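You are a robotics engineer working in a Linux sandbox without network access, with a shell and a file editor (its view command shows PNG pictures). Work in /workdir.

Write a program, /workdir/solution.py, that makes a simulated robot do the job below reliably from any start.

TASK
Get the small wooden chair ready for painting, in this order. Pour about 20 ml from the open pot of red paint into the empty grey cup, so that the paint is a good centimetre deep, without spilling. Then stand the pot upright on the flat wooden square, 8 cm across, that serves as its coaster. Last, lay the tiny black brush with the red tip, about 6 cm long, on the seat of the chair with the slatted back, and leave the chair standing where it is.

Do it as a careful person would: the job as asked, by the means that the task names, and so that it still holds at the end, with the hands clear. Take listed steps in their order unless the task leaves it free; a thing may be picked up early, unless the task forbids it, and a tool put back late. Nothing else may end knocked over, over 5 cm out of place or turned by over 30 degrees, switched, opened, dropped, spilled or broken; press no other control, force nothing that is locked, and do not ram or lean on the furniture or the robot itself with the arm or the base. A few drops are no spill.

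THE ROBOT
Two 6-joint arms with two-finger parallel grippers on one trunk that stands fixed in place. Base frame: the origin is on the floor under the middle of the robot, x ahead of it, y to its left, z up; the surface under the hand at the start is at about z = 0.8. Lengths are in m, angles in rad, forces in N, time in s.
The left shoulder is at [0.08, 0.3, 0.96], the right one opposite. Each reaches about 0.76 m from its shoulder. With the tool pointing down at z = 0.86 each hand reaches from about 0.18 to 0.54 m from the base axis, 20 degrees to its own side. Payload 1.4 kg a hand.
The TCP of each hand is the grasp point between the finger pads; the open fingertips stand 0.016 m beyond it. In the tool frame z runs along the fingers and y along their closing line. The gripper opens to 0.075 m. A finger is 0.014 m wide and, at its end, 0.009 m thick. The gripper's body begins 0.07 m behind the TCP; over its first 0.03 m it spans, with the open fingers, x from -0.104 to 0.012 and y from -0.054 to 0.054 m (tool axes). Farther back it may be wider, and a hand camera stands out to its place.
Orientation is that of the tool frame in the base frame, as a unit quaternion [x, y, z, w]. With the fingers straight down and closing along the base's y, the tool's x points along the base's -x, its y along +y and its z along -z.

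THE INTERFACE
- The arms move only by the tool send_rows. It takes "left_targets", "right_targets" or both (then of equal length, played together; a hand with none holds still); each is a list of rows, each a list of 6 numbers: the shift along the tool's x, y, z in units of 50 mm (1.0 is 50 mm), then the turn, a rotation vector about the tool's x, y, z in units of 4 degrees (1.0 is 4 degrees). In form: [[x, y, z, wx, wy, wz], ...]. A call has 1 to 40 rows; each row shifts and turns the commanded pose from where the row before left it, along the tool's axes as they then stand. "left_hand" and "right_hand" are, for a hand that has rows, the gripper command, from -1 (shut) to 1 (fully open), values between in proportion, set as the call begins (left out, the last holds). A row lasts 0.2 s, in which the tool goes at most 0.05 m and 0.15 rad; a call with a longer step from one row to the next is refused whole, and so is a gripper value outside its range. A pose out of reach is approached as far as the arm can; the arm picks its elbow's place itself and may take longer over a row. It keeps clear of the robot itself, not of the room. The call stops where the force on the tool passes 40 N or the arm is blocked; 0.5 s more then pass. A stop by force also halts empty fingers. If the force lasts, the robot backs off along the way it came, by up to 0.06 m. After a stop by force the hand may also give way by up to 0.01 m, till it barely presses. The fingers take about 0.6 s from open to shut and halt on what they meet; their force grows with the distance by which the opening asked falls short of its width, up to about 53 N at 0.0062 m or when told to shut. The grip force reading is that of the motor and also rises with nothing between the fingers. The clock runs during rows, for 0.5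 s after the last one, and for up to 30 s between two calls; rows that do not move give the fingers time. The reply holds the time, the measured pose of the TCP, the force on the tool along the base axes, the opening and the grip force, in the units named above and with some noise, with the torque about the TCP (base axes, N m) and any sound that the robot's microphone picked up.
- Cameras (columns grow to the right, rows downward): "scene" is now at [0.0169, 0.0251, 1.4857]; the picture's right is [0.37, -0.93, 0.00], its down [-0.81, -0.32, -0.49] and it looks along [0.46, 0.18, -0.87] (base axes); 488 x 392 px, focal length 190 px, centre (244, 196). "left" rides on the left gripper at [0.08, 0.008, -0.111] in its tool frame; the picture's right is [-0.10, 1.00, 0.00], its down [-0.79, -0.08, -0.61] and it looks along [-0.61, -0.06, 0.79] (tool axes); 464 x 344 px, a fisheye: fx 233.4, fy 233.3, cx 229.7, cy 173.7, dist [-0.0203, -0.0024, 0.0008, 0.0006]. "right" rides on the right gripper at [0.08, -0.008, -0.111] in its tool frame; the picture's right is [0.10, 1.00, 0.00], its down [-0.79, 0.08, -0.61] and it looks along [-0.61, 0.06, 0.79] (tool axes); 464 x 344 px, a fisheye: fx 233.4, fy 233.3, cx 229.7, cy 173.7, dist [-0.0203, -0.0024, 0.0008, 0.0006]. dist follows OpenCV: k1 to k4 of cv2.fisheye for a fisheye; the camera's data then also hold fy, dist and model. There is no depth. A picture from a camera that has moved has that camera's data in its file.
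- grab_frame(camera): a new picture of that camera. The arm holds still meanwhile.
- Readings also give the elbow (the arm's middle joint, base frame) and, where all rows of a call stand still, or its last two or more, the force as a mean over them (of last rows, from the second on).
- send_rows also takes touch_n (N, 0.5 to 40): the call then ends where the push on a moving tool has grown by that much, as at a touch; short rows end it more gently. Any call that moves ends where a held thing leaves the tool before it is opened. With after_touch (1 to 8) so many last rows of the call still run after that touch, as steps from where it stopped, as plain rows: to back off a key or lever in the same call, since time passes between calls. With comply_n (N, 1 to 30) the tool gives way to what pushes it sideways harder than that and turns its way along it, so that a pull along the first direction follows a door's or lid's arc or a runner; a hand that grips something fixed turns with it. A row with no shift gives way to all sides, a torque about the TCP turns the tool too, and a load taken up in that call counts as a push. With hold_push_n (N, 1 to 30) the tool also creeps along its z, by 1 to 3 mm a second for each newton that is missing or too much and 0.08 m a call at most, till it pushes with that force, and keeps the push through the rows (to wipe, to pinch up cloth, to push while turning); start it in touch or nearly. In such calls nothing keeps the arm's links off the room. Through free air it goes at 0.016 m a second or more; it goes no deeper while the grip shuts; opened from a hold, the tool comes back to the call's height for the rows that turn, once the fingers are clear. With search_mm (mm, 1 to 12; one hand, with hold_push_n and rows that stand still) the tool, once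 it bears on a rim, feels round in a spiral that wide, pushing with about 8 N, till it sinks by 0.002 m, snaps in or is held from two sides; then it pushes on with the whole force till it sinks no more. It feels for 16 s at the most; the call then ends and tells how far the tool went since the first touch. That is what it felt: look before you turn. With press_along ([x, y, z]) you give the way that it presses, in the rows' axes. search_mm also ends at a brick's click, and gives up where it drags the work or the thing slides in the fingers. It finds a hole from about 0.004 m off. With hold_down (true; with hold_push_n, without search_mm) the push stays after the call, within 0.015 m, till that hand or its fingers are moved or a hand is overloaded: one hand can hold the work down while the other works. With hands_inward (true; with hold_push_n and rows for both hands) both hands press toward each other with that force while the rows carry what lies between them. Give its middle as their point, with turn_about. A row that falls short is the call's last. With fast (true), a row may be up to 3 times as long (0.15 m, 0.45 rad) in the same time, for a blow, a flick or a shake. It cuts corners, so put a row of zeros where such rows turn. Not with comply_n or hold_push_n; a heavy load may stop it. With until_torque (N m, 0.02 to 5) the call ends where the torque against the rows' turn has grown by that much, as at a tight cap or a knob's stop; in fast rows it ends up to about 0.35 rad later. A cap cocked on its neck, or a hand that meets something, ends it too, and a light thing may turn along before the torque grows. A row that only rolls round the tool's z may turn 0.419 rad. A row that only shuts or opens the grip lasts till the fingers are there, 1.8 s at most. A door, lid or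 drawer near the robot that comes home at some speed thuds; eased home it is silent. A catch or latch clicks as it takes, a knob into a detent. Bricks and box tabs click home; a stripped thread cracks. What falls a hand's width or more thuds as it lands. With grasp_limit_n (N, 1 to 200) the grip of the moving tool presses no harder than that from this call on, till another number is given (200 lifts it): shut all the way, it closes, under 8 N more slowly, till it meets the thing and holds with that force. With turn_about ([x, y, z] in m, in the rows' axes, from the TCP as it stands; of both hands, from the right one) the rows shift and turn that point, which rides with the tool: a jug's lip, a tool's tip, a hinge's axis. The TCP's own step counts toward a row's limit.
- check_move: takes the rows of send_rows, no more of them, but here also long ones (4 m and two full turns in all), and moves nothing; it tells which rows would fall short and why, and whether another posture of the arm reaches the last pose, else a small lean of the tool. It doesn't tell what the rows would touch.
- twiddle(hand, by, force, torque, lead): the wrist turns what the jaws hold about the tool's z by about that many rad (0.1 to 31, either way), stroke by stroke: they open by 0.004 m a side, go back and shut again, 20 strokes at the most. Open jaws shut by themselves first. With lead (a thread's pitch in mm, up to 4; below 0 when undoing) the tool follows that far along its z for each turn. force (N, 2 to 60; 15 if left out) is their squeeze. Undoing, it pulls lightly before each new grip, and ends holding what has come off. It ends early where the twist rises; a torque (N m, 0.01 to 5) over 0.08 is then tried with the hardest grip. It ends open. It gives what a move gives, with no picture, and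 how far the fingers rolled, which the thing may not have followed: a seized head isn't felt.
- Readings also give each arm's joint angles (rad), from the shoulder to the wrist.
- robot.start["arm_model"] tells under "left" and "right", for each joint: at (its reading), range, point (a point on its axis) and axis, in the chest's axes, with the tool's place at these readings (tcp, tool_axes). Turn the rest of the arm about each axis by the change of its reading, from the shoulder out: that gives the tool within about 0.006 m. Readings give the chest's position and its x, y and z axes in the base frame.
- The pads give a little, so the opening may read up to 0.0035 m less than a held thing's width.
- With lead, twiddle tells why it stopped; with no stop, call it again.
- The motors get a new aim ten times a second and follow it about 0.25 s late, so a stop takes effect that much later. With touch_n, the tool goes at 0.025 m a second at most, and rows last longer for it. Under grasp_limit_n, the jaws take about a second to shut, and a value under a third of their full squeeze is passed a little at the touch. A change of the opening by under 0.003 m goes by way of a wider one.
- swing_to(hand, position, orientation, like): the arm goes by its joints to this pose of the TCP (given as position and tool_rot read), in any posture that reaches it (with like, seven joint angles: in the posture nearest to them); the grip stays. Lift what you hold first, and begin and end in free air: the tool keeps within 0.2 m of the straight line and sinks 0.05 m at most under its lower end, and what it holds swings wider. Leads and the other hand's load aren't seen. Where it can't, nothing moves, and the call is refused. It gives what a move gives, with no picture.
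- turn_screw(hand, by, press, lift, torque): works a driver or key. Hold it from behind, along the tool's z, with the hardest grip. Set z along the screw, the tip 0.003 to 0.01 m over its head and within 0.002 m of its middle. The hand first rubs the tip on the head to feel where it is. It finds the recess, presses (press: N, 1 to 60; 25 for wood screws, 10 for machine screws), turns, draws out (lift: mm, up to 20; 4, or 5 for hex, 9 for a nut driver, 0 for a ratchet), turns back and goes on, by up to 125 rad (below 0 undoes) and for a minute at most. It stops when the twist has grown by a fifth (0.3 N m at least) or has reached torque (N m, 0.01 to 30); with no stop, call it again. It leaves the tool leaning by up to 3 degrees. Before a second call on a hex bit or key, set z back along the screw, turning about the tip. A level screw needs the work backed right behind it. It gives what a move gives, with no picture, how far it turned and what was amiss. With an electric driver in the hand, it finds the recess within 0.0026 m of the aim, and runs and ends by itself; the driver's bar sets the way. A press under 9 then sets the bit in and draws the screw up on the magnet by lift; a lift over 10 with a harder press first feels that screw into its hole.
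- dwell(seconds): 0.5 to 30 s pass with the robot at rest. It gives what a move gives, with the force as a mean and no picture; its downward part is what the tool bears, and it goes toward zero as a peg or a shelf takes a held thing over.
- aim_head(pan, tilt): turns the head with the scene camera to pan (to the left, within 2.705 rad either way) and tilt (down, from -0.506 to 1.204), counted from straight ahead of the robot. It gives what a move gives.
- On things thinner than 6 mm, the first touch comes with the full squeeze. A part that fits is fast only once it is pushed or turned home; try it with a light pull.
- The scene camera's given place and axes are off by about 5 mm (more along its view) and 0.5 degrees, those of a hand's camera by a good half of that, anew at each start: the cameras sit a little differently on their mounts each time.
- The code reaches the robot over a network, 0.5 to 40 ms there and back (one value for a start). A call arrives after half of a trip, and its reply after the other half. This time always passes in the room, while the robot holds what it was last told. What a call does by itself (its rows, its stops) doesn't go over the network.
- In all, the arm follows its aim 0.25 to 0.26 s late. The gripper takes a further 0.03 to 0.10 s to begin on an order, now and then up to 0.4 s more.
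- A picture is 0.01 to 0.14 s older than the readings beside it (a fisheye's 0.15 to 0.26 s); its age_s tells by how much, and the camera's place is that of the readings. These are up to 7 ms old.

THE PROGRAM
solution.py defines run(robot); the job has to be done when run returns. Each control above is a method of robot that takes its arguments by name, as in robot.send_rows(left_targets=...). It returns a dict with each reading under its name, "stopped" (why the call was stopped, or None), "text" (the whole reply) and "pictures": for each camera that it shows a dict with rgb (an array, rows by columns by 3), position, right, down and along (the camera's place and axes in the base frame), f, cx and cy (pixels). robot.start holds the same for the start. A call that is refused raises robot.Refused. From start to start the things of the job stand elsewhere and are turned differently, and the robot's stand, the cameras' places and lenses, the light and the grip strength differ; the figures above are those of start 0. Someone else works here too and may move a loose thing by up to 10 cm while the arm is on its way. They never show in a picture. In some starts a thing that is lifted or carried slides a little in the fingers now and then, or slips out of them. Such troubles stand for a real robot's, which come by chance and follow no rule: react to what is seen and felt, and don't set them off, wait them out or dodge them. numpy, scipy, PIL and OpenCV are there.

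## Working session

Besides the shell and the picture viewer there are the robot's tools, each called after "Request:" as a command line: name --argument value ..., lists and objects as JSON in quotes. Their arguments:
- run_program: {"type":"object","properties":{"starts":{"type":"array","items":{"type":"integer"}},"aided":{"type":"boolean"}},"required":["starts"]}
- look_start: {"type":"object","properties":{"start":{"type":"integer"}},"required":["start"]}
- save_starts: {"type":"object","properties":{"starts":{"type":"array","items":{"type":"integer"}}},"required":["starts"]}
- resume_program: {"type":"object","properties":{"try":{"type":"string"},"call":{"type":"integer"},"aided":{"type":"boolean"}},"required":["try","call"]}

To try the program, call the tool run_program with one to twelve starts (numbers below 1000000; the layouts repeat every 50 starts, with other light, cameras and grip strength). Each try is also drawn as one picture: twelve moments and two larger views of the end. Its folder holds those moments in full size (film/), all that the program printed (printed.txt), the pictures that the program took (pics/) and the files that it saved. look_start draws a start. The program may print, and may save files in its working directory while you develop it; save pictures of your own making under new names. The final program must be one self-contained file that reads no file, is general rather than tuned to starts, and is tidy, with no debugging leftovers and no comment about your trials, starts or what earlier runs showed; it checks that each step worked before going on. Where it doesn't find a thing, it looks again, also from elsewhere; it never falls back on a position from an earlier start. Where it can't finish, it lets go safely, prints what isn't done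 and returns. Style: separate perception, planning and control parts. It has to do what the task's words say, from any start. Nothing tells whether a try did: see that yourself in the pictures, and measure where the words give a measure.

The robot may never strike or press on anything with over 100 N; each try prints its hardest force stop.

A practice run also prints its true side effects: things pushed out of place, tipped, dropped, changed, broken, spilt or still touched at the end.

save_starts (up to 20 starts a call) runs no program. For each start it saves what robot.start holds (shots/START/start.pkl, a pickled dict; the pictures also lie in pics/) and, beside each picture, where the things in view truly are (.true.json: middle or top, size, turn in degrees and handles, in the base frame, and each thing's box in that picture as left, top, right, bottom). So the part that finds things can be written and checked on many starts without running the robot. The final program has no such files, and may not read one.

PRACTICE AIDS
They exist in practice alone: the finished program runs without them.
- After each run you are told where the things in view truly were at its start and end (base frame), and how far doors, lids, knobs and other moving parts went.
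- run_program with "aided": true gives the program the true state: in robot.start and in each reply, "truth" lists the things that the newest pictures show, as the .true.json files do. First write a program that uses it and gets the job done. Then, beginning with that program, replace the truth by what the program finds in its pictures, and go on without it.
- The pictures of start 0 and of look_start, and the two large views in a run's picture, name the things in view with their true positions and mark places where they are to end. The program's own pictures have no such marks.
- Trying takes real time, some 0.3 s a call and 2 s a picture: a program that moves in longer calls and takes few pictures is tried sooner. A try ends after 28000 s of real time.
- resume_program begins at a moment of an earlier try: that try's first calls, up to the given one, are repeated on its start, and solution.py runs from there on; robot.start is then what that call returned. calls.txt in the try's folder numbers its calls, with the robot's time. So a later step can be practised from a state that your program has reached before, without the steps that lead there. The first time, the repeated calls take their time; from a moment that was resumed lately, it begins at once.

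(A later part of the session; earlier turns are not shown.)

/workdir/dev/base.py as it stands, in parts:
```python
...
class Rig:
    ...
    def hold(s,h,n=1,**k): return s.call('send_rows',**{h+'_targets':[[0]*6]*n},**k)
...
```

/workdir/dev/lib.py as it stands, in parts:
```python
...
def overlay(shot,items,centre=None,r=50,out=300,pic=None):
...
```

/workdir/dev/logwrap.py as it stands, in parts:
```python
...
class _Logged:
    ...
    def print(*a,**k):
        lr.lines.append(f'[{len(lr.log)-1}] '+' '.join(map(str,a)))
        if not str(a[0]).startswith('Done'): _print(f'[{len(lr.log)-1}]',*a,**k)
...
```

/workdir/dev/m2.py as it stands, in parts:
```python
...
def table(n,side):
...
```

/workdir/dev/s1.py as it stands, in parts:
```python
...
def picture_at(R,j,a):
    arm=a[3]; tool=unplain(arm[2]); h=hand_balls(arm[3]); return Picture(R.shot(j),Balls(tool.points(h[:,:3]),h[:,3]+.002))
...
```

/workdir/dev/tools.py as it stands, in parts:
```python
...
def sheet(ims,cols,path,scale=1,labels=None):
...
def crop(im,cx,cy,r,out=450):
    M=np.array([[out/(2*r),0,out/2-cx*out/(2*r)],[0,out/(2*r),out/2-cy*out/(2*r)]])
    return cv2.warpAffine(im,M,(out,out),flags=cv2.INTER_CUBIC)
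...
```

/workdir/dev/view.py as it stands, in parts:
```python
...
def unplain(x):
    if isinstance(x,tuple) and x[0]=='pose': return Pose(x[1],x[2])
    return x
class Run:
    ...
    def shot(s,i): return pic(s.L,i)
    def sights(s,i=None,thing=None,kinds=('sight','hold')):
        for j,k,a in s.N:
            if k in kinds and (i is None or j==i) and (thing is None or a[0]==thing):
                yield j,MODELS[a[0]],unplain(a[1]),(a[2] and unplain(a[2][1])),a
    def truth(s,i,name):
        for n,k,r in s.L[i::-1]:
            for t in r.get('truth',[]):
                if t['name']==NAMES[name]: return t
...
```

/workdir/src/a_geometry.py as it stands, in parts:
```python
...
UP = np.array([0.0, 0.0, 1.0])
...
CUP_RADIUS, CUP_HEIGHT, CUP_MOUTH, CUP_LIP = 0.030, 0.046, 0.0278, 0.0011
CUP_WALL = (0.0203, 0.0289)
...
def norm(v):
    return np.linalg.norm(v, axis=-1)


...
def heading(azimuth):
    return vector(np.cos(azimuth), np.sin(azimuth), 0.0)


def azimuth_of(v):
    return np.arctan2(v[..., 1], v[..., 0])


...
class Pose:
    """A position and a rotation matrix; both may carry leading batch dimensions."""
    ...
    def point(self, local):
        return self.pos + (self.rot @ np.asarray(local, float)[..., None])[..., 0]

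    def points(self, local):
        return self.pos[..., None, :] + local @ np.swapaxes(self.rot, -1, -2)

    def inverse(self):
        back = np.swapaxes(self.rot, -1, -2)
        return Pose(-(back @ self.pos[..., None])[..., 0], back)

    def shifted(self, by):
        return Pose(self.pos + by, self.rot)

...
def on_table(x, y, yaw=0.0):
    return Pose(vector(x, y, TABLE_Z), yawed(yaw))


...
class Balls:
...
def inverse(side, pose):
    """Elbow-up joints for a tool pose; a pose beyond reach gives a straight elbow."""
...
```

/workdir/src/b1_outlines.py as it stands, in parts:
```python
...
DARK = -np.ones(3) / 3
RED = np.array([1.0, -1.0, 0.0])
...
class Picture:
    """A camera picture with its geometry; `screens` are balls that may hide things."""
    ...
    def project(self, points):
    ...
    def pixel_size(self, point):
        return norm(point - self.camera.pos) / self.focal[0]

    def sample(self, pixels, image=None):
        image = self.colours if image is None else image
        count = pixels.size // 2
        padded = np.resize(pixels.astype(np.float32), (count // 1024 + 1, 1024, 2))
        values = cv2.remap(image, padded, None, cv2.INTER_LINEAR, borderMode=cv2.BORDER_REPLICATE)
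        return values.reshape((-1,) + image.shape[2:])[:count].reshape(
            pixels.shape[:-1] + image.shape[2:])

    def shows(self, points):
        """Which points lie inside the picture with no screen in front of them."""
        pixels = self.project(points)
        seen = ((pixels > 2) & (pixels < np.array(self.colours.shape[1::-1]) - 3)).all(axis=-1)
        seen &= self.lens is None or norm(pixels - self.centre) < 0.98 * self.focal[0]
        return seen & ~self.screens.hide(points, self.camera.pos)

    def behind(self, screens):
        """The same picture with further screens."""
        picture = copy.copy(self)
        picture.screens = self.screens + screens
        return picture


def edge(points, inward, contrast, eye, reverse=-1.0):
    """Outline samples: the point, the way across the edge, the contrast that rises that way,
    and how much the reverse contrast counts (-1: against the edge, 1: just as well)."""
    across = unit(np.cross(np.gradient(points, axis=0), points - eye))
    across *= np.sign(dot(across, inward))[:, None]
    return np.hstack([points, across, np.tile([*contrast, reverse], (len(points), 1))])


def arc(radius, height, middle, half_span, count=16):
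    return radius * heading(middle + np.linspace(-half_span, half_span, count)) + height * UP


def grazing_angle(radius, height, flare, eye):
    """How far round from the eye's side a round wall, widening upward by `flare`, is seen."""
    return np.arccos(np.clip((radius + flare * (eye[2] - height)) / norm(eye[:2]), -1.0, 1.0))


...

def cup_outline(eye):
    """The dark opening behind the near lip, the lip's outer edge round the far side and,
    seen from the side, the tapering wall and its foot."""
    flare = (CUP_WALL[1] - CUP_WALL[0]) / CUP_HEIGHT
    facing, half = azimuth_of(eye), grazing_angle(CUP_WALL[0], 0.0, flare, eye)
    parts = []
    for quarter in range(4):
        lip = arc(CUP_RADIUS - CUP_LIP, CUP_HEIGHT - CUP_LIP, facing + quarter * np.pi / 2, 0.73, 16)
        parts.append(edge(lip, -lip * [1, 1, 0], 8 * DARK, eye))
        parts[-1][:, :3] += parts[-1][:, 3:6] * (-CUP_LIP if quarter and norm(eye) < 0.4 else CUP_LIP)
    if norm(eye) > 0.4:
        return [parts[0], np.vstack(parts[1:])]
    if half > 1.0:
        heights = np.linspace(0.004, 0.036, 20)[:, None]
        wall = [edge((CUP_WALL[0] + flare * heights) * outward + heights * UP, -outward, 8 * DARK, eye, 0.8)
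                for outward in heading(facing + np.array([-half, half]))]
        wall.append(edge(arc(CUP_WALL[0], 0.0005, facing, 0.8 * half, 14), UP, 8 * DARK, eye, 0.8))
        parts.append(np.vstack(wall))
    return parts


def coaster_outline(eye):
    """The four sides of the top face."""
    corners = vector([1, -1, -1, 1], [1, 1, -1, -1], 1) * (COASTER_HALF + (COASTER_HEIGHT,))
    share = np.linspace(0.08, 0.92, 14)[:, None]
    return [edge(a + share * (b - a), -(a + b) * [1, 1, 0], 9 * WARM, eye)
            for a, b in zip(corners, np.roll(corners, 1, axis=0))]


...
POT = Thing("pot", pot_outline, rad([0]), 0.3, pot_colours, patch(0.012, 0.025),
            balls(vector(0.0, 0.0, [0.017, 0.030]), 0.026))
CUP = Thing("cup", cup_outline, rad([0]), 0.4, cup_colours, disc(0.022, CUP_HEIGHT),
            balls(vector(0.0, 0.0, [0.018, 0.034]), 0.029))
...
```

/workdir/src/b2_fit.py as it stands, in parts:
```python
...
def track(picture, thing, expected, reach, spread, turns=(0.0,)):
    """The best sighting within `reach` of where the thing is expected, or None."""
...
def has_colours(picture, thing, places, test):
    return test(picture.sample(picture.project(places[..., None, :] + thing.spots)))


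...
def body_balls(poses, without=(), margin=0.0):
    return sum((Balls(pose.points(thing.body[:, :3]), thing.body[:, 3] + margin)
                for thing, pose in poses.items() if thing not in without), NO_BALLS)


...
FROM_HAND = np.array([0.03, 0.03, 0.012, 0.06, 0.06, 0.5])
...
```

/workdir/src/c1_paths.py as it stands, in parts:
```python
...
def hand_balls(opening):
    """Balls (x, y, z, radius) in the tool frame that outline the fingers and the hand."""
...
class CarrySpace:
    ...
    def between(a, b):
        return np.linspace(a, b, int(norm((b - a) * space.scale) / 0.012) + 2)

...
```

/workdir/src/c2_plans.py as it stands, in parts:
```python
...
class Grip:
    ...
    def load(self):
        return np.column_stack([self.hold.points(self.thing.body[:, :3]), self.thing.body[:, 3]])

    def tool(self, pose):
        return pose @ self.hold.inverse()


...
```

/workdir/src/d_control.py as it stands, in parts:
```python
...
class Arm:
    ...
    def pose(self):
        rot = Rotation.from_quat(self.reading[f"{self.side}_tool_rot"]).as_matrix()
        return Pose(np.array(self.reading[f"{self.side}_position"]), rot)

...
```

View /workdir/pics/a.png

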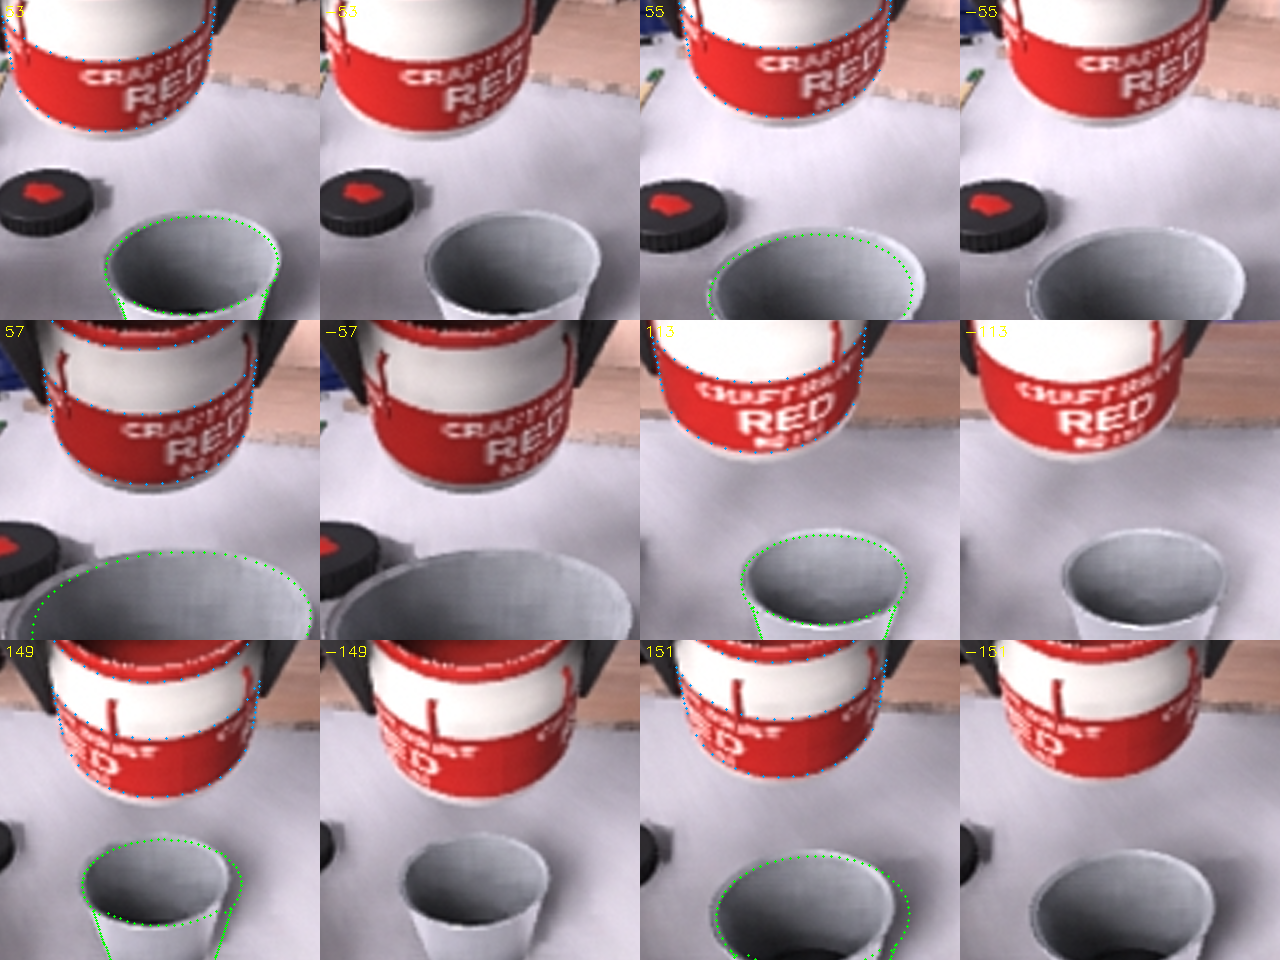

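```bash
cd /workdir && ls runs && cat tools.py | head -60
```

```text
002_start0
003_start13
004_start13
005_start13
006_start0
006_start1
007_start1
007_start10
007_start2
007_start3
007_start4
007_start5
007_start6
007_start7
007_start8
007_start9
008_start11
009_start12
009_start13
009_start16
009_start18
009_start19
010_start12
010_start13
010_start16
010_start18
010_start19
011_start10
011_start13
011_start14
011_start17
012_start13
013_start13
014_start13
import pickle, json, numpy as np, cv2, glob
from PIL import Image
def load(s): return pickle.load(open(f'shots/{s}/start.pkl','rb'))
def truth(s):
    d={}
    for f in sorted(glob.glob(f'shots/{s}/pics/*.true.json')):
        for t in json.load(open(f))['things']: d[t['name']]=t
    return d
def sheet(ims,cols,path,scale=1,labels=None):
    h=max(i.shape[0] for i in ims); w=max(i.shape[1] for i in ims)
    rows=(len(ims)+cols-1)//cols
    o=np.zeros((rows*h,cols*w,3),np.uint8)
    for k,i in enumerate(ims):
        i=i.copy()
        if labels is not None: cv2.putText(i,str(labels[k]),(4,16),0,0.5,(255,255,0),1)
        o[k//cols*h:k//cols*h+i.shape[0],k%cols*w:k%cols*w+i.shape[1]]=i
    if scale!=1: o=cv2.resize(o,None,fx=scale,fy=scale,interpolation=cv2.INTER_CUBIC if scale>1 else cv2.INTER_AREA)
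    Image.fromarray(o).save(path)
from scipy.spatial.transform import Rotation as Rot
from scipy.optimize import least_squares
def camR(p): 
    R=np.array([p['right'],p['down'],p['along']],float).T
    u,_,v=np.linalg.svd(R); return u@v
def proj(p,X,R=None,t=None):
    R=camR(p) if R is None else R; t=np.array(p['position']) if t is None else t
    c=(np.atleast_2d(X)-t)@R
    if 'dist' in p:
        r=np.hypot(c[:,0],c[:,1])+1e-12; th=np.arctan2(r,c[:,2]); k=p['dist']
        td=th*(1+k[0]*th**2+k[1]*th**4+k[2]*th**6+k[3]*th**8)
        return np.c_[p['f']*td*c[:,0]/r+p['cx'],p['fy']*td*c[:,1]/r+p['cy']]
    return np.c_[p['f']*c[:,0]/c[:,2]+p['cx'],p['f']*c[:,1]/c[:,2]+p['cy']]
def logpics(run):
    L=pickle.load(open(f'runs/{run}/log.pkl','rb')); return L
def crop(im,cx,cy,r,out=450):
    M=np.array([[out/(2*r),0,out/2-cx*out/(2*r)],[0,out/(2*r),out/2-cy*out/(2*r)]])
    return cv2.warpAffine(im,M,(out,out),flags=cv2.INTER_CUBIC)
def pic(L,i): return list(L[i][2]['pictures'].values())[0]
def events(L,names=('paint mixing cup',)):
    prev={}
    for i,(n,k,r) in enumerate(L):
        ex=[l for l in r['text'].split('\n') if not any(l.startswith(x) for x in ['time_s','left_','right_','chest','head pan','taken','left joints','right joints'])]
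        if ex: print(i,n,ex)
        for x in r.get('truth',[]):
            if x['name'] in names and x['centre']!=prev.get(x['name']): print(i,x['name'],x['centre']); prev[x['name']]=x['centre']
def frames(L,cam,lo=0,hi=9999):
    return [(i,r['pictures'][cam]) for i,(n,k,r) in enumerate(L) if cam in r.get('pictures',{}) and lo<=i<=hi]
```

```bash
cd /workdir && cat > dev/c1.py <<'EOF'
# collect hand views of the cup
from dev.s1 import *
import os
D=[]
for d in sorted(glob.glob('runs/0*')):
    name=d[5:]
    if not os.path.exists(d+'/notes.pkl') or int(name[:3])<8: continue
    try: R=Run(name)
    except Exception as e: print(name,e); continue
    for j,m,e,p,a in R.sights(None,'cup'):
        try:
            arm=a[3]; tool=unplain(arm[2]); hold=arm[4] and unplain(arm[4][3])
            D.append(dict(run=name,i=j,shot=R.shot(j),exp=(e.pos,e.rot),got=p and (p.pos,p.rot),score=a[2] and a[2][2],tool=(tool.pos,tool.rot),opening=arm[3],hold=hold and (hold.pos,hold.rot)))
        except Exception as ex: print(name,j,ex)
pickle.dump(D,open('dev/cups.pkl','wb'))
from collections import Counter
print(Counter(d['run'] for d in D))
EOF
python -m dev.c1; python - <<'EOF'
from tools import *
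for n in ['007_start1','006_start0','002_start0']:
    import os; print(n,os.listdir('runs/'+n))
EOF
```

```text
Counter({'009_start19': 35, '008_start11': 26, '010_start12': 17, '010_start18': 16, '010_start19': 16, '011_start13': 16, '011_start14': 16, '010_start16': 15, '011_start10': 14, '009_start16': 13, '010_start13': 11, '011_start17': 10})
007_start1 ['film', 'calls.txt', 'solution.py', 'printed.txt', 'pics', 'log.pkl', 'film.png', 'notes.pkl']
006_start0 ['film', 'calls.txt', 'solution.py', 'printed.txt', 'pics', 'log.pkl', 'film.png', 'notes.pkl']
002_start0 ['film', 'calls.txt', 'solution.py', 'printed.txt', 'pics', 'log.pkl', 'film.png']
```

```bash
cd /workdir && cat > dev/c2.py <<'EOF'
from dev.s1 import *
D=pickle.load(open('dev/cups.pkl','rb'))
def P_of(d):
    tool=Pose(*d['tool']); h=hand_balls(d['opening']); P=Picture(d['shot'],Balls(tool.points(h[:,:3]),h[:,3]+.002))
    return P.behind(body_balls({POT:tool@Pose(*d['hold'])})) if d['hold'] else P
def tile(d,pose,marks=False,out=250,thing=CUP):
    P=P_of(d); c=pose.point(np.array([0,0,.032])); r=.043/P.pixel_size(c)
    return overlay(d['shot'],[(thing,pose)] if marks else [],c,r,out,P)[::-1,::-1].copy()
if __name__=='__main__':
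    pick=[];seen={}
    for k,d in enumerate(D):
        key=d['run'][-2:]; seen[d['run']]=seen.get(d['run'],0)+1
        if d['run'] in ('008_start11','010_start12','010_start18','010_start19','011_start13','011_start14','010_start16','011_start10','011_start17') and seen[d['run']] in (2,3): pick.append(k)
    sheet([tile(D[k],Pose(*(D[k]['got'] or D[k]['exp'])),out=210) for k in pick],6,'pics/a.png',labels=[f"{k} {D[k]['run'][-2:]}" for k in pick])
EOF
python -m dev.c2
```

```text
(no output)
```

View /workdir/pics/a.png

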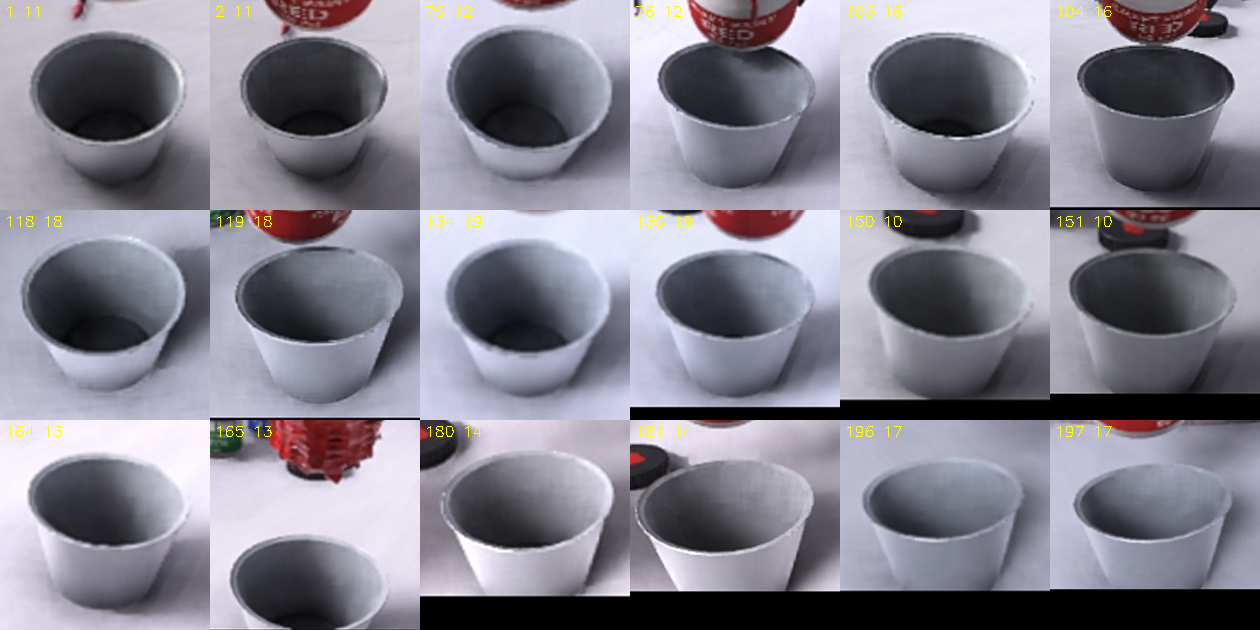

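```bash
cd /workdir && cat > dev/c3.py <<'EOF'
from dev.c2 import *
from multiprocessing import Pool
def make(rev,inner,gain=8):
    def outline(eye):
        flare = (CUP_WALL[1] - CUP_WALL[0]) / CUP_HEIGHT
        facing, half = azimuth_of(eye), grazing_angle(CUP_WALL[0], 0.0, flare, eye)
        def lip(middle,span,side,reverse,n=16):
            ring=arc(CUP_RADIUS-CUP_LIP,CUP_HEIGHT-CUP_LIP,facing+middle,span,n)
            s=edge(ring,-ring*[1,1,0],gain*DARK,eye,reverse); s[:,:3]+=s[:,3:6]*side*CUP_LIP; return s
        parts=[lip(0,.73,1,-1)]+[lip(q*np.pi/2,.73,-1,rev) for q in (1,2,3)]
        if inner: parts.append(lip(np.pi,2.3,1,-1 if inner==1 else 0,24))
        if half > 1.0:
            heights = np.linspace(0.004, 0.036, 20)[:, None]
            wall = [edge((CUP_WALL[0] + flare * heights) * outward + heights * UP, -outward, gain * DARK, eye, 0.8)
                    for outward in heading(facing + np.array([-half, half]))]
            wall.append(edge(arc(CUP_WALL[0], 0.0005, facing, 0.8 * half, 14), UP, gain * DARK, eye, 0.8))
            parts.append(np.vstack(wall))
        return parts
    return replace(CUP,outline=outline,least_score=0)
V={'old':make(-1,0),'rev':make(.7,0),'rev+in':make(.7,1),'rev+in12':make(.7,1,12)}
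def one(k):
    d=D[k]; P=P_of(d); e=Pose(*d['exp']); first=d['got'] is None or norm(d['got'][0]-e.pos)>.011
    return [track(P,t,e,.036 if first else .012,FROM_HAND) for t in V.values()]
if __name__=='__main__':
    with Pool(2) as p: O=p.map(one,range(len(D)))
    pickle.dump([[s and (s.pose.pos,s.pose.rot,s.score,s.visible) for s in o] for o in O],open('dev/cupfit.pkl','wb'))
    for v,name in enumerate(V):
        sc=np.array([o[v].score if o[v] else 0 for o in O]); dd=np.array([norm(o[v].pose.point(CUP.middle)-o[0].pose.point(CUP.middle))*1000 if o[v] and o[0] else 99 for o in O])
        print(name,np.percentile(sc,[0,3,10,50,90]),np.percentile(dd,[50,90]),[(k,D[k]['run'][-2:],round(sc[k],2),round(dd[k])) for k in np.flatnonzero((dd>3)|(sc<.45))])
EOF
export OMP_NUM_THREADS=1 OPENBLAS_NUM_THREADS=1; time python -m dev.c3 | sed 's/np.int64//g; s/np.float64//g; s/[() ]\+/ /g'
```

```text
old [0.07 0.322 0.444 0.584 0.856] [0. 0.] [ 36 , '16', 0.45 , 0 , 37 , '16', 0.44 , 0 , 46 , '19', 0.33 , 0 , 47 , '19', 0.38 , 0 , 48 , '19', 0.3 , 0 , 49 , '19', 0.29 , 0 , 52 , '19', 0.42 , 0 , 53 , '19', 0.42 , 0 , 60 , '19', 0.41 , 0 , 61 , '19', 0.45 , 0 , 67 , '19', 0.44 , 0 , 71 , '19', 0.29 , 0 , 131 , '18', 0.4 , 0 , 180 , '14', 0.43 , 0 , 181 , '14', 0.27 , 0 , 184 , '14', 0.39 , 0 , 185 , '14', 0.19 , 0 , 187 , '14', 0.39 , 0 , 193 , '14', 0.32 , 0 , 194 , '14', 0.07 , 0 , 197 , '17', 0.44 , 0 , 198 , '17', 0.44 , 0 , 199 , '17', 0.43 , 0 , 202 , '17', 0.42 , 0 ]
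rev [0.191 0.462 0.567 0.794 0.898] [0.173 8.667] [ 36 , '16', 0.56 , 20 , 37 , '16', 0.59 , 19 , 38 , '16', 0.57 , 20 , 48 , '19', 0.41 , 28 , 49 , '19', 0.39 , 51 , 51 , '19', 0.63 , 21 , 52 , '19', 0.67 , 8 , 53 , '19', 0.62 , 17 , 59 , '19', 0.62 , 76 , 60 , '19', 0.68 , 8 , 61 , '19', 0.67 , 17 , 66 , '19', 0.71 , 6 , 67 , '19', 0.64 , 70 , 68 , '19', 0.66 , 46 , 69 , '19', 0.72 , 65 , 70 , '19', 0.67 , 69 , 71 , '19', 0.43 , 8 , 72 , '19', 0.42 , 40 , 74 , '12', 0.92 , 6 , 119 , '18', 0.9 , 9 , 124 , '18', 0.92 , 4 , 125 , '18', 0.91 , 6 , 127 , '18', 0.7 , 37 , 131 , '18', 0.93 , 6 , 132 , '18', 0.91 , 9 , 134 , '19', 0.87 , 5 , 141 , '19', 0.86 , 6 , 146 , '19', 0.72 , 32 , 150 , '10', 0.74 , 4 , 151 , '10', 0.83 , 7 , 152 , '10', 0.83 , 4 , 154 , '10', 0.64 , 8 , 155 , '10', 0.73 , 4 , 176 , '13', 0.58 , 7 , 180 , '14', 0.81 , 11 , 183 , '14', 0.84 , 5 , 185 , '14', 0.25 , 6 , 189 , '14', 0.82 , 18 , 190 , '14', 0.88 , 11 , 193 , '14', 0.86 , 3 , 194 , '14', 0.19 , 3 , 203 , '17', 0.73 , 4 ]
rev+in [0.145 0.411 0.465 0.748 0.856] [ 1.52 12.118] [ 29 , '16', 0.59 , 4 , 33 , '16', 0.5 , 6 , 35 , '16', 0.63 , 8 , 38 , '16', 0.56 , 5 , 39 , '19', 0.67 , 8 , 40 , '19', 0.67 , 3 , 41 , '19', 0.51 , 6 , 42 , '19', 0.51 , 4 , 43 , '19', 0.38 , 0 , 44 , '19', 0.41 , 4 , 45 , '19', 0.45 , 2 , 46 , '19', 0.42 , 20 , 47 , '19', 0.35 , 15 , 48 , '19', 0.41 , 26 , 49 , '19', 0.36 , 51 , 50 , '19', 0.47 , 37 , 51 , '19', 0.44 , 29 , 52 , '19', 0.45 , 8 , 53 , '19', 0.49 , 64 , 54 , '19', 0.41 , 0 , 55 , '19', 0.44 , 8 , 56 , '19', 0.42 , 2 , 57 , '19', 0.44 , 0 , 58 , '19', 0.49 , 12 , 59 , '19', 0.45 , 4 , 60 , '19', 0.49 , 24 , 61 , '19', 0.57 , 17 , 62 , '19', 0.47 , 44 , 63 , '19', 0.44 , 43 , 64 , '19', 0.41 , 3 , 65 , '19', 0.42 , 0 , 66 , '19', 0.47 , 5 , 67 , '19', 0.5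 , 52 , 68 , '19', 0.55 , 45 , 69 , '19', 0.59 , 10 , 70 , '19', 0.5 , 76 , 71 , '19', 0.47 , 21 , 72 , '19', 0.42 , 54 , 74 , '12', 0.9 , 12 , 75 , '12', 0.86 , 7 , 98 , '13', 0.79 , 4 , 101 , '13', 0.81 , 4 , 103 , '16', 0.77 , 7 , 118 , '18', 0.86 , 5 , 119 , '18', 0.72 , 9 , 124 , '18', 0.83 , 4 , 125 , '18', 0.82 , 6 , 126 , '18', 0.83 , 4 , 127 , '18', 0.76 , 36 , 131 , '18', 0.87 , 6 , 132 , '18', 0.85 , 9 , 133 , '19', 0.86 , 4 , 134 , '19', 0.85 , 8 , 141 , '19', 0.83 , 6 , 146 , '19', 0.69 , 32 , 150 , '10', 0.7 , 5 , 151 , '10', 0.73 , 7 , 152 , '10', 0.76 , 4 , 153 , '10', 0.65 , 5 , 154 , '10', 0.65 , 9 , 155 , '10', 0.61 , 4 , 163 , '13', 0.8 , 3 , 168 , '13', 0.8 , 6 , 176 , '13', 0.58 , 6 , 180 , '14', 0.81 , 15 , 183 , '14', 0.82 , 4 , 185 , '14', 0.22 , 6 , 186 , '14', 0.81 , 5 , 189 , '14', 0.77 , 16 , 190 , '14', 0.87 , 7 , 193 , '14', 0.79 , 3 , 194 , '14', 0.14 , 5 , 195 , '17', 0.79 , 5 , 203 , '17', 0.72 , 3 ]
rev+in12 [0.181 0.433 0.51 0.811 0.905] [ 1.55 15.268] [ 26 , '16', 0.7 , 3 , 29 , '16', 0.66 , 5 , 31 , '16', 0.41 , 8 , 33 , '16', 0.59 , 15 , 35 , '16', 0.74 , 43 , 38 , '16', 0.61 , 6 , 39 , '19', 0.75 , 10 , 42 , '19', 0.52 , 7 , 43 , '19', 0.42 , 0 , 44 , '19', 0.45 , 4 , 46 , '19', 0.5 , 18 , 47 , '19', 0.38 , 12 , 48 , '19', 0.47 , 25 , 49 , '19', 0.43 , 51 , 50 , '19', 0.57 , 37 , 51 , '19', 0.52 , 19 , 52 , '19', 0.5 , 8 , 53 , '19', 0.6 , 65 , 54 , '19', 0.48 , 47 , 55 , '19', 0.5 , 9 , 58 , '19', 0.56 , 12 , 59 , '19', 0.53 , 9 , 60 , '19', 0.48 , 55 , 61 , '19', 0.62 , 17 , 62 , '19', 0.56 , 43 , 63 , '19', 0.42 , 1 , 66 , '19', 0.55 , 19 , 67 , '19', 0.57 , 52 , 68 , '19', 0.46 , 49 , 69 , '19', 0.64 , 9 , 70 , '19', 0.53 , 71 , 71 , '19', 0.52 , 21 , 72 , '19', 0.44 , 47 , 73 , '19', 0.72 , 4 , 74 , '12', 0.95 , 12 , 75 , '12',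 0.92 , 7 , 97 , '13', 0.79 , 8 , 98 , '13', 0.85 , 4 , 101 , '13', 0.87 , 4 , 102 , '16', 0.85 , 7 , 103 , '16', 0.84 , 5 , 119 , '18', 0.76 , 9 , 124 , '18', 0.87 , 4 , 125 , '18', 0.86 , 6 , 126 , '18', 0.89 , 4 , 127 , '18', 0.84 , 36 , 131 , '18', 0.9 , 6 , 132 , '18', 0.89 , 9 , 133 , '19', 0.92 , 4 , 134 , '19', 0.91 , 7 , 141 , '19', 0.9 , 6 , 146 , '19', 0.75 , 32 , 150 , '10', 0.8 , 5 , 151 , '10', 0.8 , 7 , 152 , '10', 0.83 , 4 , 153 , '10', 0.71 , 5 , 154 , '10', 0.7 , 9 , 163 , '13', 0.86 , 3 , 164 , '13', 0.87 , 3 , 168 , '13', 0.84 , 6 , 176 , '13', 0.64 , 5 , 180 , '14', 0.88 , 15 , 183 , '14', 0.9 , 4 , 185 , '14', 0.29 , 6 , 186 , '14', 0.87 , 5 , 189 , '14', 0.85 , 15 , 190 , '14', 0.91 , 8 , 193 , '14', 0.85 , 3 , 194 , '14', 0.18 , 6 , 195 , '17', 0.87 , 6 , 203 , '17', 0.8 , 3 ]
real	2m25.359s
user	4m42.750s
sys	0m2.266s
```

```bash
cd /workdir && cat > dev/c4.py <<'EOF'
from dev.c3 import *
O=pickle.load(open('dev/cupfit.pkl','rb'))
ks=[int(x) for x in sys.argv[1].split(',')]; vs=[int(x) for x in sys.argv[2].split(',')]
def ring(d,poses,out=210):
    P=P_of(d); c=poses[-1].point(np.array([0,0,.032])); r=.045/P.pixel_size(c); u=P.project(c)
    im=crop(d['shot']['rgb'],u[0],u[1],r,out).copy()
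    for pose,col in zip(poses,[(255,60,0),(0,255,0),(0,160,255)]):
        pts=np.vstack([arc(CUP_RADIUS,CUP_HEIGHT-CUP_LIP,0,np.pi,50),arc(CUP_WALL[0],0,0,np.pi,24)])
        for q in (P.project(pose.points(pts))-u)*out/(2*r)+out/2: cv2.circle(im,(int(round(q[0])),int(round(q[1]))),0,col,-1)
    return im[::-1,::-1].copy()
sheet([ring(D[k],[Pose(*O[k][v][:2]) for v in vs]) for k in ks],6,'pics/a.png',labels=[f"{k} "+' '.join('%.2f'%O[k][v][2] for v in vs) for k in ks])
EOF
python -m dev.c4 74,119,124,125,127,131,132,134,141,146,150,151,154,176,180,185,189,194 0,1
```

```text
(no output)
```

View /workdir/pics/a.png

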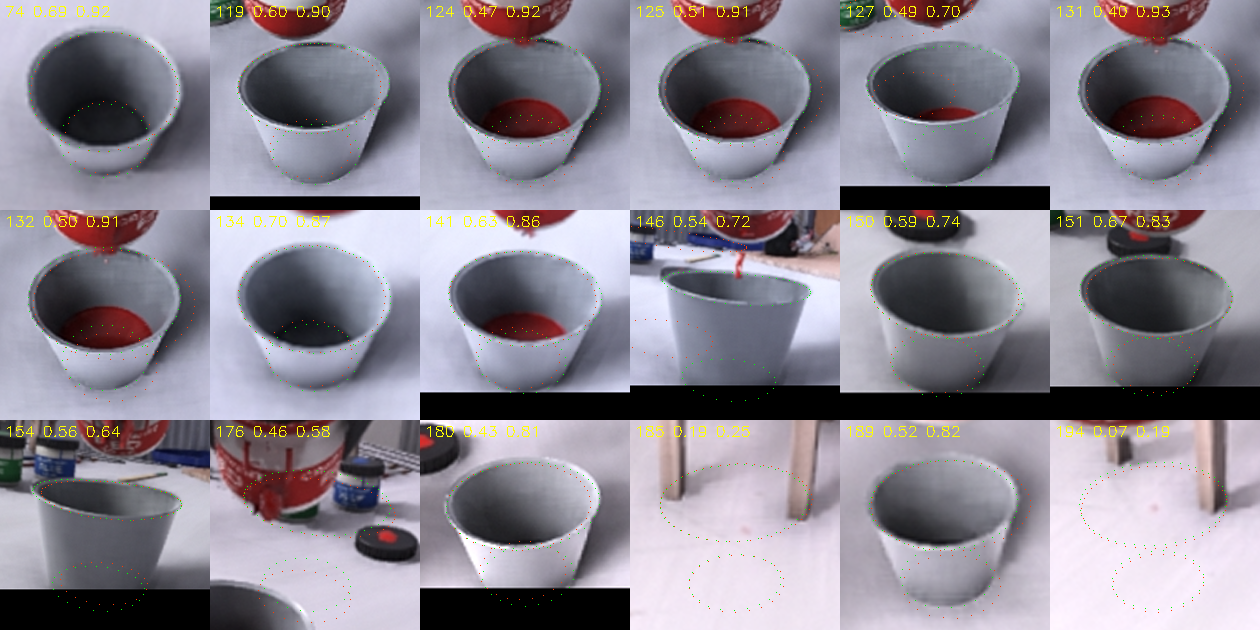

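```bash
cd /workdir && python - <<'EOF'
from dev.ed import *
between('b1_outlines.py','def cup_outline(eye):','def coaster_outline','''def cup_outline(eye):
    """The dark opening behind the near lip, the lip round the far side and, from close by,
    the tapering wall and its foot. Where light falls on them they outshine the table."""
    flare = (CUP_WALL[1] - CUP_WALL[0]) / CUP_HEIGHT
    facing, half = azimuth_of(eye), grazing_angle(CUP_WALL[0], 0.0, flare, eye)
    close = norm(eye) < 0.4
    parts = []
    for quarter in range(4):
        outer = close and quarter > 0
        lip = arc(CUP_RADIUS - CUP_LIP, CUP_HEIGHT - CUP_LIP, facing + quarter * np.pi / 2, 0.73, 16)
        part = edge(lip, -lip * [1, 1, 0], (5 if close else 8) * DARK, eye, 0.7 if outer else -1.0)
        part[:, :3] += part[:, 3:6] * (-CUP_LIP if outer else CUP_LIP)
        parts.append(part)
    if not close:
        return [parts[0], np.vstack(parts[1:])]
    if half > 1.0:
        heights = np.linspace(0.004, 0.036, 20)[:, None]
        wall = [edge((CUP_WALL[0] + flare * heights) * outward + heights * UP, -outward, 5 * DARK, eye, 0.8)
                for outward in heading(facing + np.array([-half, half]))]
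        wall.append(edge(arc(CUP_WALL[0], 0.0005, facing, 0.8 * half, 14), UP, 5 * DARK, eye, 0.8))
        parts.append(np.vstack(wall))
    return parts


''')
EOF
cat > dev/c5.py <<'EOF'
from dev.c2 import *
from multiprocessing import Pool
CUP.least_score=0
def true(k):
    d=D[k]; e=Pose(*d['exp']); first=d['got'] is None or norm(d['got'][0]-e.pos)>.011
    s=track(P_of(d),CUP,e,.036 if first else .012,FROM_HAND); return s.score if s else 0
def false(job):
    name,j=job; R=Run(name); out=[]
    for _,m,e,p,a in list(R.sights(j,kinds=('sight',)))[:1]:
        P=picture_at(R,j,a); T=R.L[j][2].get('truth',[]); t0=R.truth(j,m.name)
        if p is None or t0 is None: return []
        shift=(p.pos-np.array(t0['centre']))*[1,1,0]
        for t in T:
            c=on_table(*t['centre'][:2]).shifted(shift)
            if t['centre'][2]>.9 or t['centre'][2]<.79 or norm(c.pos-P.camera.pos)>.36 or not P.shows(c.pos[None])[0] or t['name']=='paint mixing cup': continue
            s=track(P,CUP,c,.036,FROM_HAND)
            if s: out.append((round(s.score,2),t['name'],name,j,bool(has_colours(P,CUP,s.pose.pos,cup_colours))))
    return out
if __name__=='__main__':
    ks=[k for k,d in enumerate(D) if d['run'][:3] in('010','011')]
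    jobs=[]
    for name in ['010_start12','010_start16','010_start18','011_start10','011_start14','011_start17','011_start13']:
        R=Run(name); js=sorted({j for j,m,*_ in R.sights(kinds=('sight',)) if m is not CUP}); jobs+=[(name,j) for j in js[::5][:4]]
    with Pool(2) as p: sc=np.array(p.map(true,ks)); F=sum(p.map(false,jobs),[])
    print(np.percentile(sc,[5,10,50,90]),[(ks[i],float(round(sc[i],2))) for i in np.argsort(sc)[:12]])
    print(len(F)); [print(f) for f in sorted(F,reverse=True)[:10]]
EOF
export OMP_NUM_THREADS=1 OPENBLAS_NUM_THREADS=1; time python -m dev.c5
```

```text
[0.572 0.607 0.717 0.817] [(194, 0.14), (185, 0.17), (176, 0.48), (199, 0.53), (154, 0.56), (130, 0.57), (123, 0.57), (171, 0.57), (202, 0.58), (188, 0.59), (127, 0.6), (160, 0.6)]
52
(np.float64(0.84), 'small wooden chair', '011_start17', 117, False)
(np.float64(0.78), 'seat blank', '011_start13', 74, False)
(np.float64(0.73), 'pot of red paint', '011_start10', 61, False)
(np.float64(0.69), 'seat blank', '011_start10', 61, False)
(np.float64(0.67), 'seat blank', '011_start13', 9, True)
(np.float64(0.6), 'seat blank', '010_start16', 61, False)
(np.float64(0.6), 'pot of red paint', '010_start16', 61, False)
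(np.float64(0.58), 'pot of green paint', '011_start17', 45, False)
(np.float64(0.58), 'lid of the green paint', '011_start17', 45, False)
(np.float64(0.57), 'pot of red paint', '011_start13', 74, False)
real	0m32.439s
user	1m0.127s
sys	0m1.008s
```

```bash
cd /workdir && python - <<'EOF'
import re
s=open('dev/c5.py').read()
s=s.replace("if s: out.append((round(s.score,2),","cup=R.truth(j,'cup')\n            if s and norm((s.pose.pos-shift-cup['centre'])[:2])>.04: out.append((float(round(s.score,2)),float(round(s.visible,2)),int(1000*norm(s.pose.pos-c.pos)),")
s=s.replace("sc=np.array(p.map(true,ks)); ","sc=np.ones(len(ks)); ")
open('dev/c5b.py','w').write(s)
EOF
export OMP_NUM_THREADS=1 OPENBLAS_NUM_THREADS=1; python -m dev.c5b | tail -11
```

```text
52
(0.84, 0.7, 29, 'small wooden chair', '011_start17', 117, False)
(0.78, 0.56, 21, 'seat blank', '011_start13', 74, False)
(0.73, 0.74, 16, 'pot of red paint', '011_start10', 61, False)
(0.69, 0.72, 15, 'seat blank', '011_start10', 61, False)
(0.67, 0.33, 39, 'seat blank', '011_start13', 9, True)
(0.6, 0.65, 15, 'seat blank', '010_start16', 61, False)
(0.6, 0.64, 16, 'pot of red paint', '010_start16', 61, False)
(0.58, 1.0, 42, 'pot of green paint', '011_start17', 45, False)
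(0.58, 1.0, 42, 'lid of the green paint', '011_start17', 45, False)
(0.57, 0.75, 20, 'pot of red paint', '011_start13', 74, False)
```

```bash
cd /workdir && cat > dev/x.py <<'EOF'
from dev.c2 import *
O=pickle.load(open('dev/cupfit.pkl','rb'))
for k,d in enumerate(D):
    if d['run'][:3] in('008','010','011') and d['got'] is not None:
        pose=Pose(*O[k][1][:2]); P=P_of(d)
        if norm(P.camera.pos-pose.pos)<.22: continue
        spots=P.sample(P.project(pose.pos+CUP.spots)); vivid=np.ptp(spots,axis=-1)/(spots.max(axis=-1)+.25); light=-spots@DARK
        print(k,d['run'][-2:],np.array([vivid.max(),np.median(vivid),*np.percentile(light,[0,85]),(spots@RED).min()]))
EOF
python -m dev.x
```

```text
0 11 [ 0.055  0.04   0.078  0.275 -0.018]
1 11 [ 0.061  0.043  0.065  0.283 -0.019]
74 12 [ 0.057  0.04   0.069  0.484 -0.025]
75 12 [ 0.062  0.041  0.075  0.533 -0.026]
91 13 [ 0.061  0.04   0.106  0.305 -0.017]
92 13 [ 0.062  0.045  0.15   0.297 -0.02 ]
97 13 [ 0.364  0.029  0.069  0.266 -0.015]
98 13 [ 0.474  0.045  0.088  0.541 -0.02 ]
99 13 [ 0.517  0.045  0.094  0.52  -0.02 ]
100 13 [ 0.47   0.04   0.08   0.456 -0.02 ]
101 13 [ 0.481  0.054  0.09   0.58  -0.02 ]
102 16 [ 0.058  0.041  0.081  0.306 -0.021]
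103 16 [ 0.061  0.048  0.136  0.316 -0.018]
117 18 [ 0.052  0.04   0.087  0.701 -0.033]
118 18 [ 0.055  0.044  0.08   0.716 -0.039]
133 19 [ 0.079  0.058  0.088  0.678 -0.032]
134 19 [ 0.084  0.067  0.091  0.704 -0.051]
149 10 [ 0.054  0.034  0.165  0.607 -0.026]
163 13 [ 0.072  0.054  0.122  0.67  -0.03 ]
164 13 [ 0.072  0.047  0.141  0.593 -0.027]
166 13 [ 0.059  0.043  0.072  0.296 -0.022]
167 13 [ 0.065  0.045  0.14   0.284 -0.019]
179 14 [ 0.048  0.04   0.187  0.719 -0.05 ]
182 14 [ 0.042  0.034  0.223  0.737 -0.039]
186 14 [ 0.05   0.043  0.185  0.713 -0.053]
188 14 [ 0.043  0.034  0.405  0.824 -0.038]
189 14 [ 0.049  0.041  0.256  0.747 -0.047]
190 14 [ 0.044  0.036  0.164  0.738 -0.044]
191 14 [ 0.045  0.039  0.174  0.659 -0.039]
195 17 [ 0.044  0.032  0.364  0.841 -0.036]
```

```bash
cd /workdir && cat > dev/x.py <<'EOF'
from dev.view import *
R=Run('011_start14'); prev=None
for i,(n,k,r) in enumerate(R.L):
    for t in r.get('truth',[]):
        if t['name']=='small wooden chair' and (t['centre'],t['yaw'])!=prev: prev=(t['centre'],t['yaw']); print(i,n,prev)
for i in range(111,119):
    n,k,r=R.L[i]; p=Pose(np.array(r['left_position']),Rotation.from_quat(r['left_tool_rot']).as_matrix()) if 'left_position' in r else None
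    print(i,n,len(k.get('left_targets',[])),p and (p.pos,inverse('left',p)),r.get('stopped'))
print({t['name']:t['centre'] for t in R.L[6][2]['truth']})
EOF
python -m dev.x; python -m dev.full 011_start14:-6,-113,-115,-134
```

```text
0 start ([0.629, 0.213, 0.885], 10.0)
68 send_rows ([0.628, 0.214, 0.885], 9.0)
112 send_rows ([0.646, 0.217, 0.89], 9.0)
114 send_rows ([0.63, 0.222, 0.885], 5.0)
116 send_rows ([0.626, 0.229, 0.885], -4.0)
111 grab_frame 0 None None
112 send_rows 19 (array([0.608, 0.129, 0.973]), array([-0.26 ,  0.648,  0.929,  0.52 , -0.193,  0.176])) None
113 grab_frame 0 None None
114 send_rows 8 (array([0.576, 0.144, 0.999]), array([-0.244,  0.504,  1.044,  0.563, -0.209,  0.186])) None
115 grab_frame 0 None None
116 send_rows 28 (array([0.487, 0.32 , 0.894]), array([ 0.046,  0.575,  1.168,  0.941,  0.143, -0.562])) None
117 send_rows 12 (array([0.501, 0.331, 0.851]), array([ 0.069,  0.674,  1.183,  0.824,  0.136, -0.543])) None
118 send_rows 5 (array([0.501, 0.329, 0.849]), array([ 0.065,  0.671,  1.196,  0.811,  0.138, -0.547])) None
{'pot of red paint': [0.495, -0.119, 0.823], 'paint mixing cup': [0.639, 0.091, 0.823], 'seat blank': [0.686, -0.279, 0.804], 'stubby brush': [0.518, 0.136, 0.802], 'small wooden chair': [0.629, 0.213, 0.885]}
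```

View /workdir/pics/a.png

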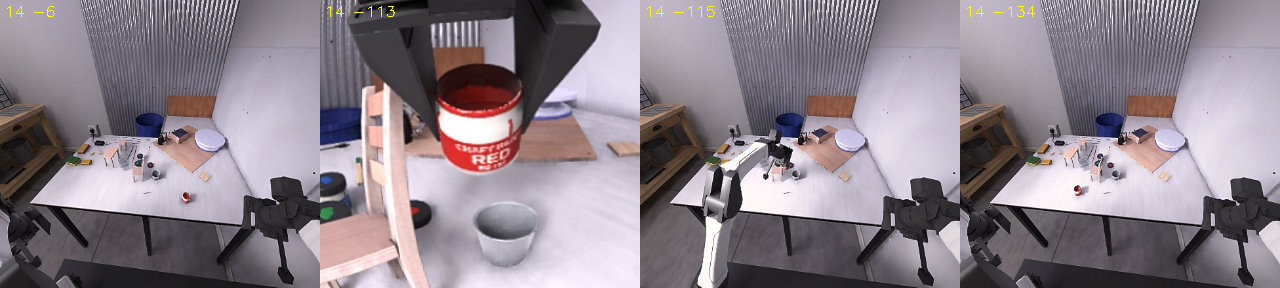

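```bash
cd /workdir && cat > dev/x.py <<'EOF'
from dev.view import *
E=[];E2=[]
for name in ['008_start11','010_start12','010_start16','010_start18','010_start19','011_start10','011_start13','011_start14','011_start17']:
    R=Run(name); last={}; out=[]; poses={}
    for j,k,a in R.N:
        if k=='scene': poses={n:unplain(p) for n,p in a[0].items()}
        if k=='sight' and a[2] and a[0] in poses and norm(unplain(a[1]).pos-poses[a[0]].pos)<1e-6:
            e,p=unplain(a[1]),unplain(a[2][1]); side=a[3][1]; c=p@e.inverse(); h=e.pos+.1*UP; d=(c.point(h)-h)*1000
            out.append(f'{side[0]}:{a[0][:3]}{np.round(d).astype(int)}')
            if side in last: E.append(d); E2.append(d-last[side])
            last[side]=d
    print(name[-2:],' '.join(out[:7]))
E,E2=np.array(E),np.array(E2); print(E.mean(0),E.std(0),E2.mean(0),E2.std(0),np.percentile(norm(E),[50,90,100]),np.percentile(norm(E2),[50,90,100]))
EOF
python -m dev.x | tr -s ' '
```

```text
11 r:pot[-19 18 -22] r:pot[-14 -2 4] r:cup[-10 -9 12] r:coa[-10 -5 2] l:bru[ -5 -12 -1] l:cha[-8 -3 4]
12 l:pot[-7 -1 2] r:pot[-2 15 -4] r:cup[ 5 17 -8] r:coa[1 5 0] l:bru[-4 2 1] l:cha[-4 9 1]
16 r:pot[ 1 -7 -5] r:cup[ 2 -2 -11] r:coa[-2 -6 -5] l:bru[-6 -8 1] l:cha[-5 -3 0]
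18 r:pot[11 -3 -6] l:pot[10 -8 9] l:cup[ 8 -11 5] r:pot[13 -1 -1] r:coa[ 1 -13 -4] l:bru[ 6 -12 4] l:cha[13 -4 6]
19 r:pot[ 9 1 -10] r:pot[ 1 -4 -4] r:cup[ 14 -16 -7] r:coa[ -5 1 -10] r:pot[-25 34 -4] r:coa[ 5 -3 -10] l:bru[-4 4 -2]
10 r:pot[ 0 -2 -5] r:cup[ 5 0 -2] r:coa[ 8 -9 -2] l:bru[6 4 3] l:cha[ -8 -15 -9]
13 r:pot[ -5 -16 -6] r:cup[ 1 -19 -20] r:cup[ -2 -12 -30] r:coa[-16 -11 -11] l:bru[10 4 -3] l:cha[10 -4 -1]
14 r:pot[-7 -7 -4] l:pot[-15 -28 8] l:cup[-12 -23 19] l:cup[-1 28 21] l:cup[-14 -27 20] l:pot[ -7 -23 6] l:cup[ -9 -20 18]
17 r:pot[-7 2 -3] l:pot[-6 -3 3] l:cup[-1 -4 6] r:pot[-3 9 2] r:coa[-11 -1 -1] l:bru[-4 -7 2] l:cha[-5 10 3]
[-1.737 -4.828 1.125] [ 9.056 12.475 11.079] [ 0.52 -0.473 0.576] [10.62 16.077 9.784] [13.458 32.39 42.166] [11.934 35.992 56.532]
```

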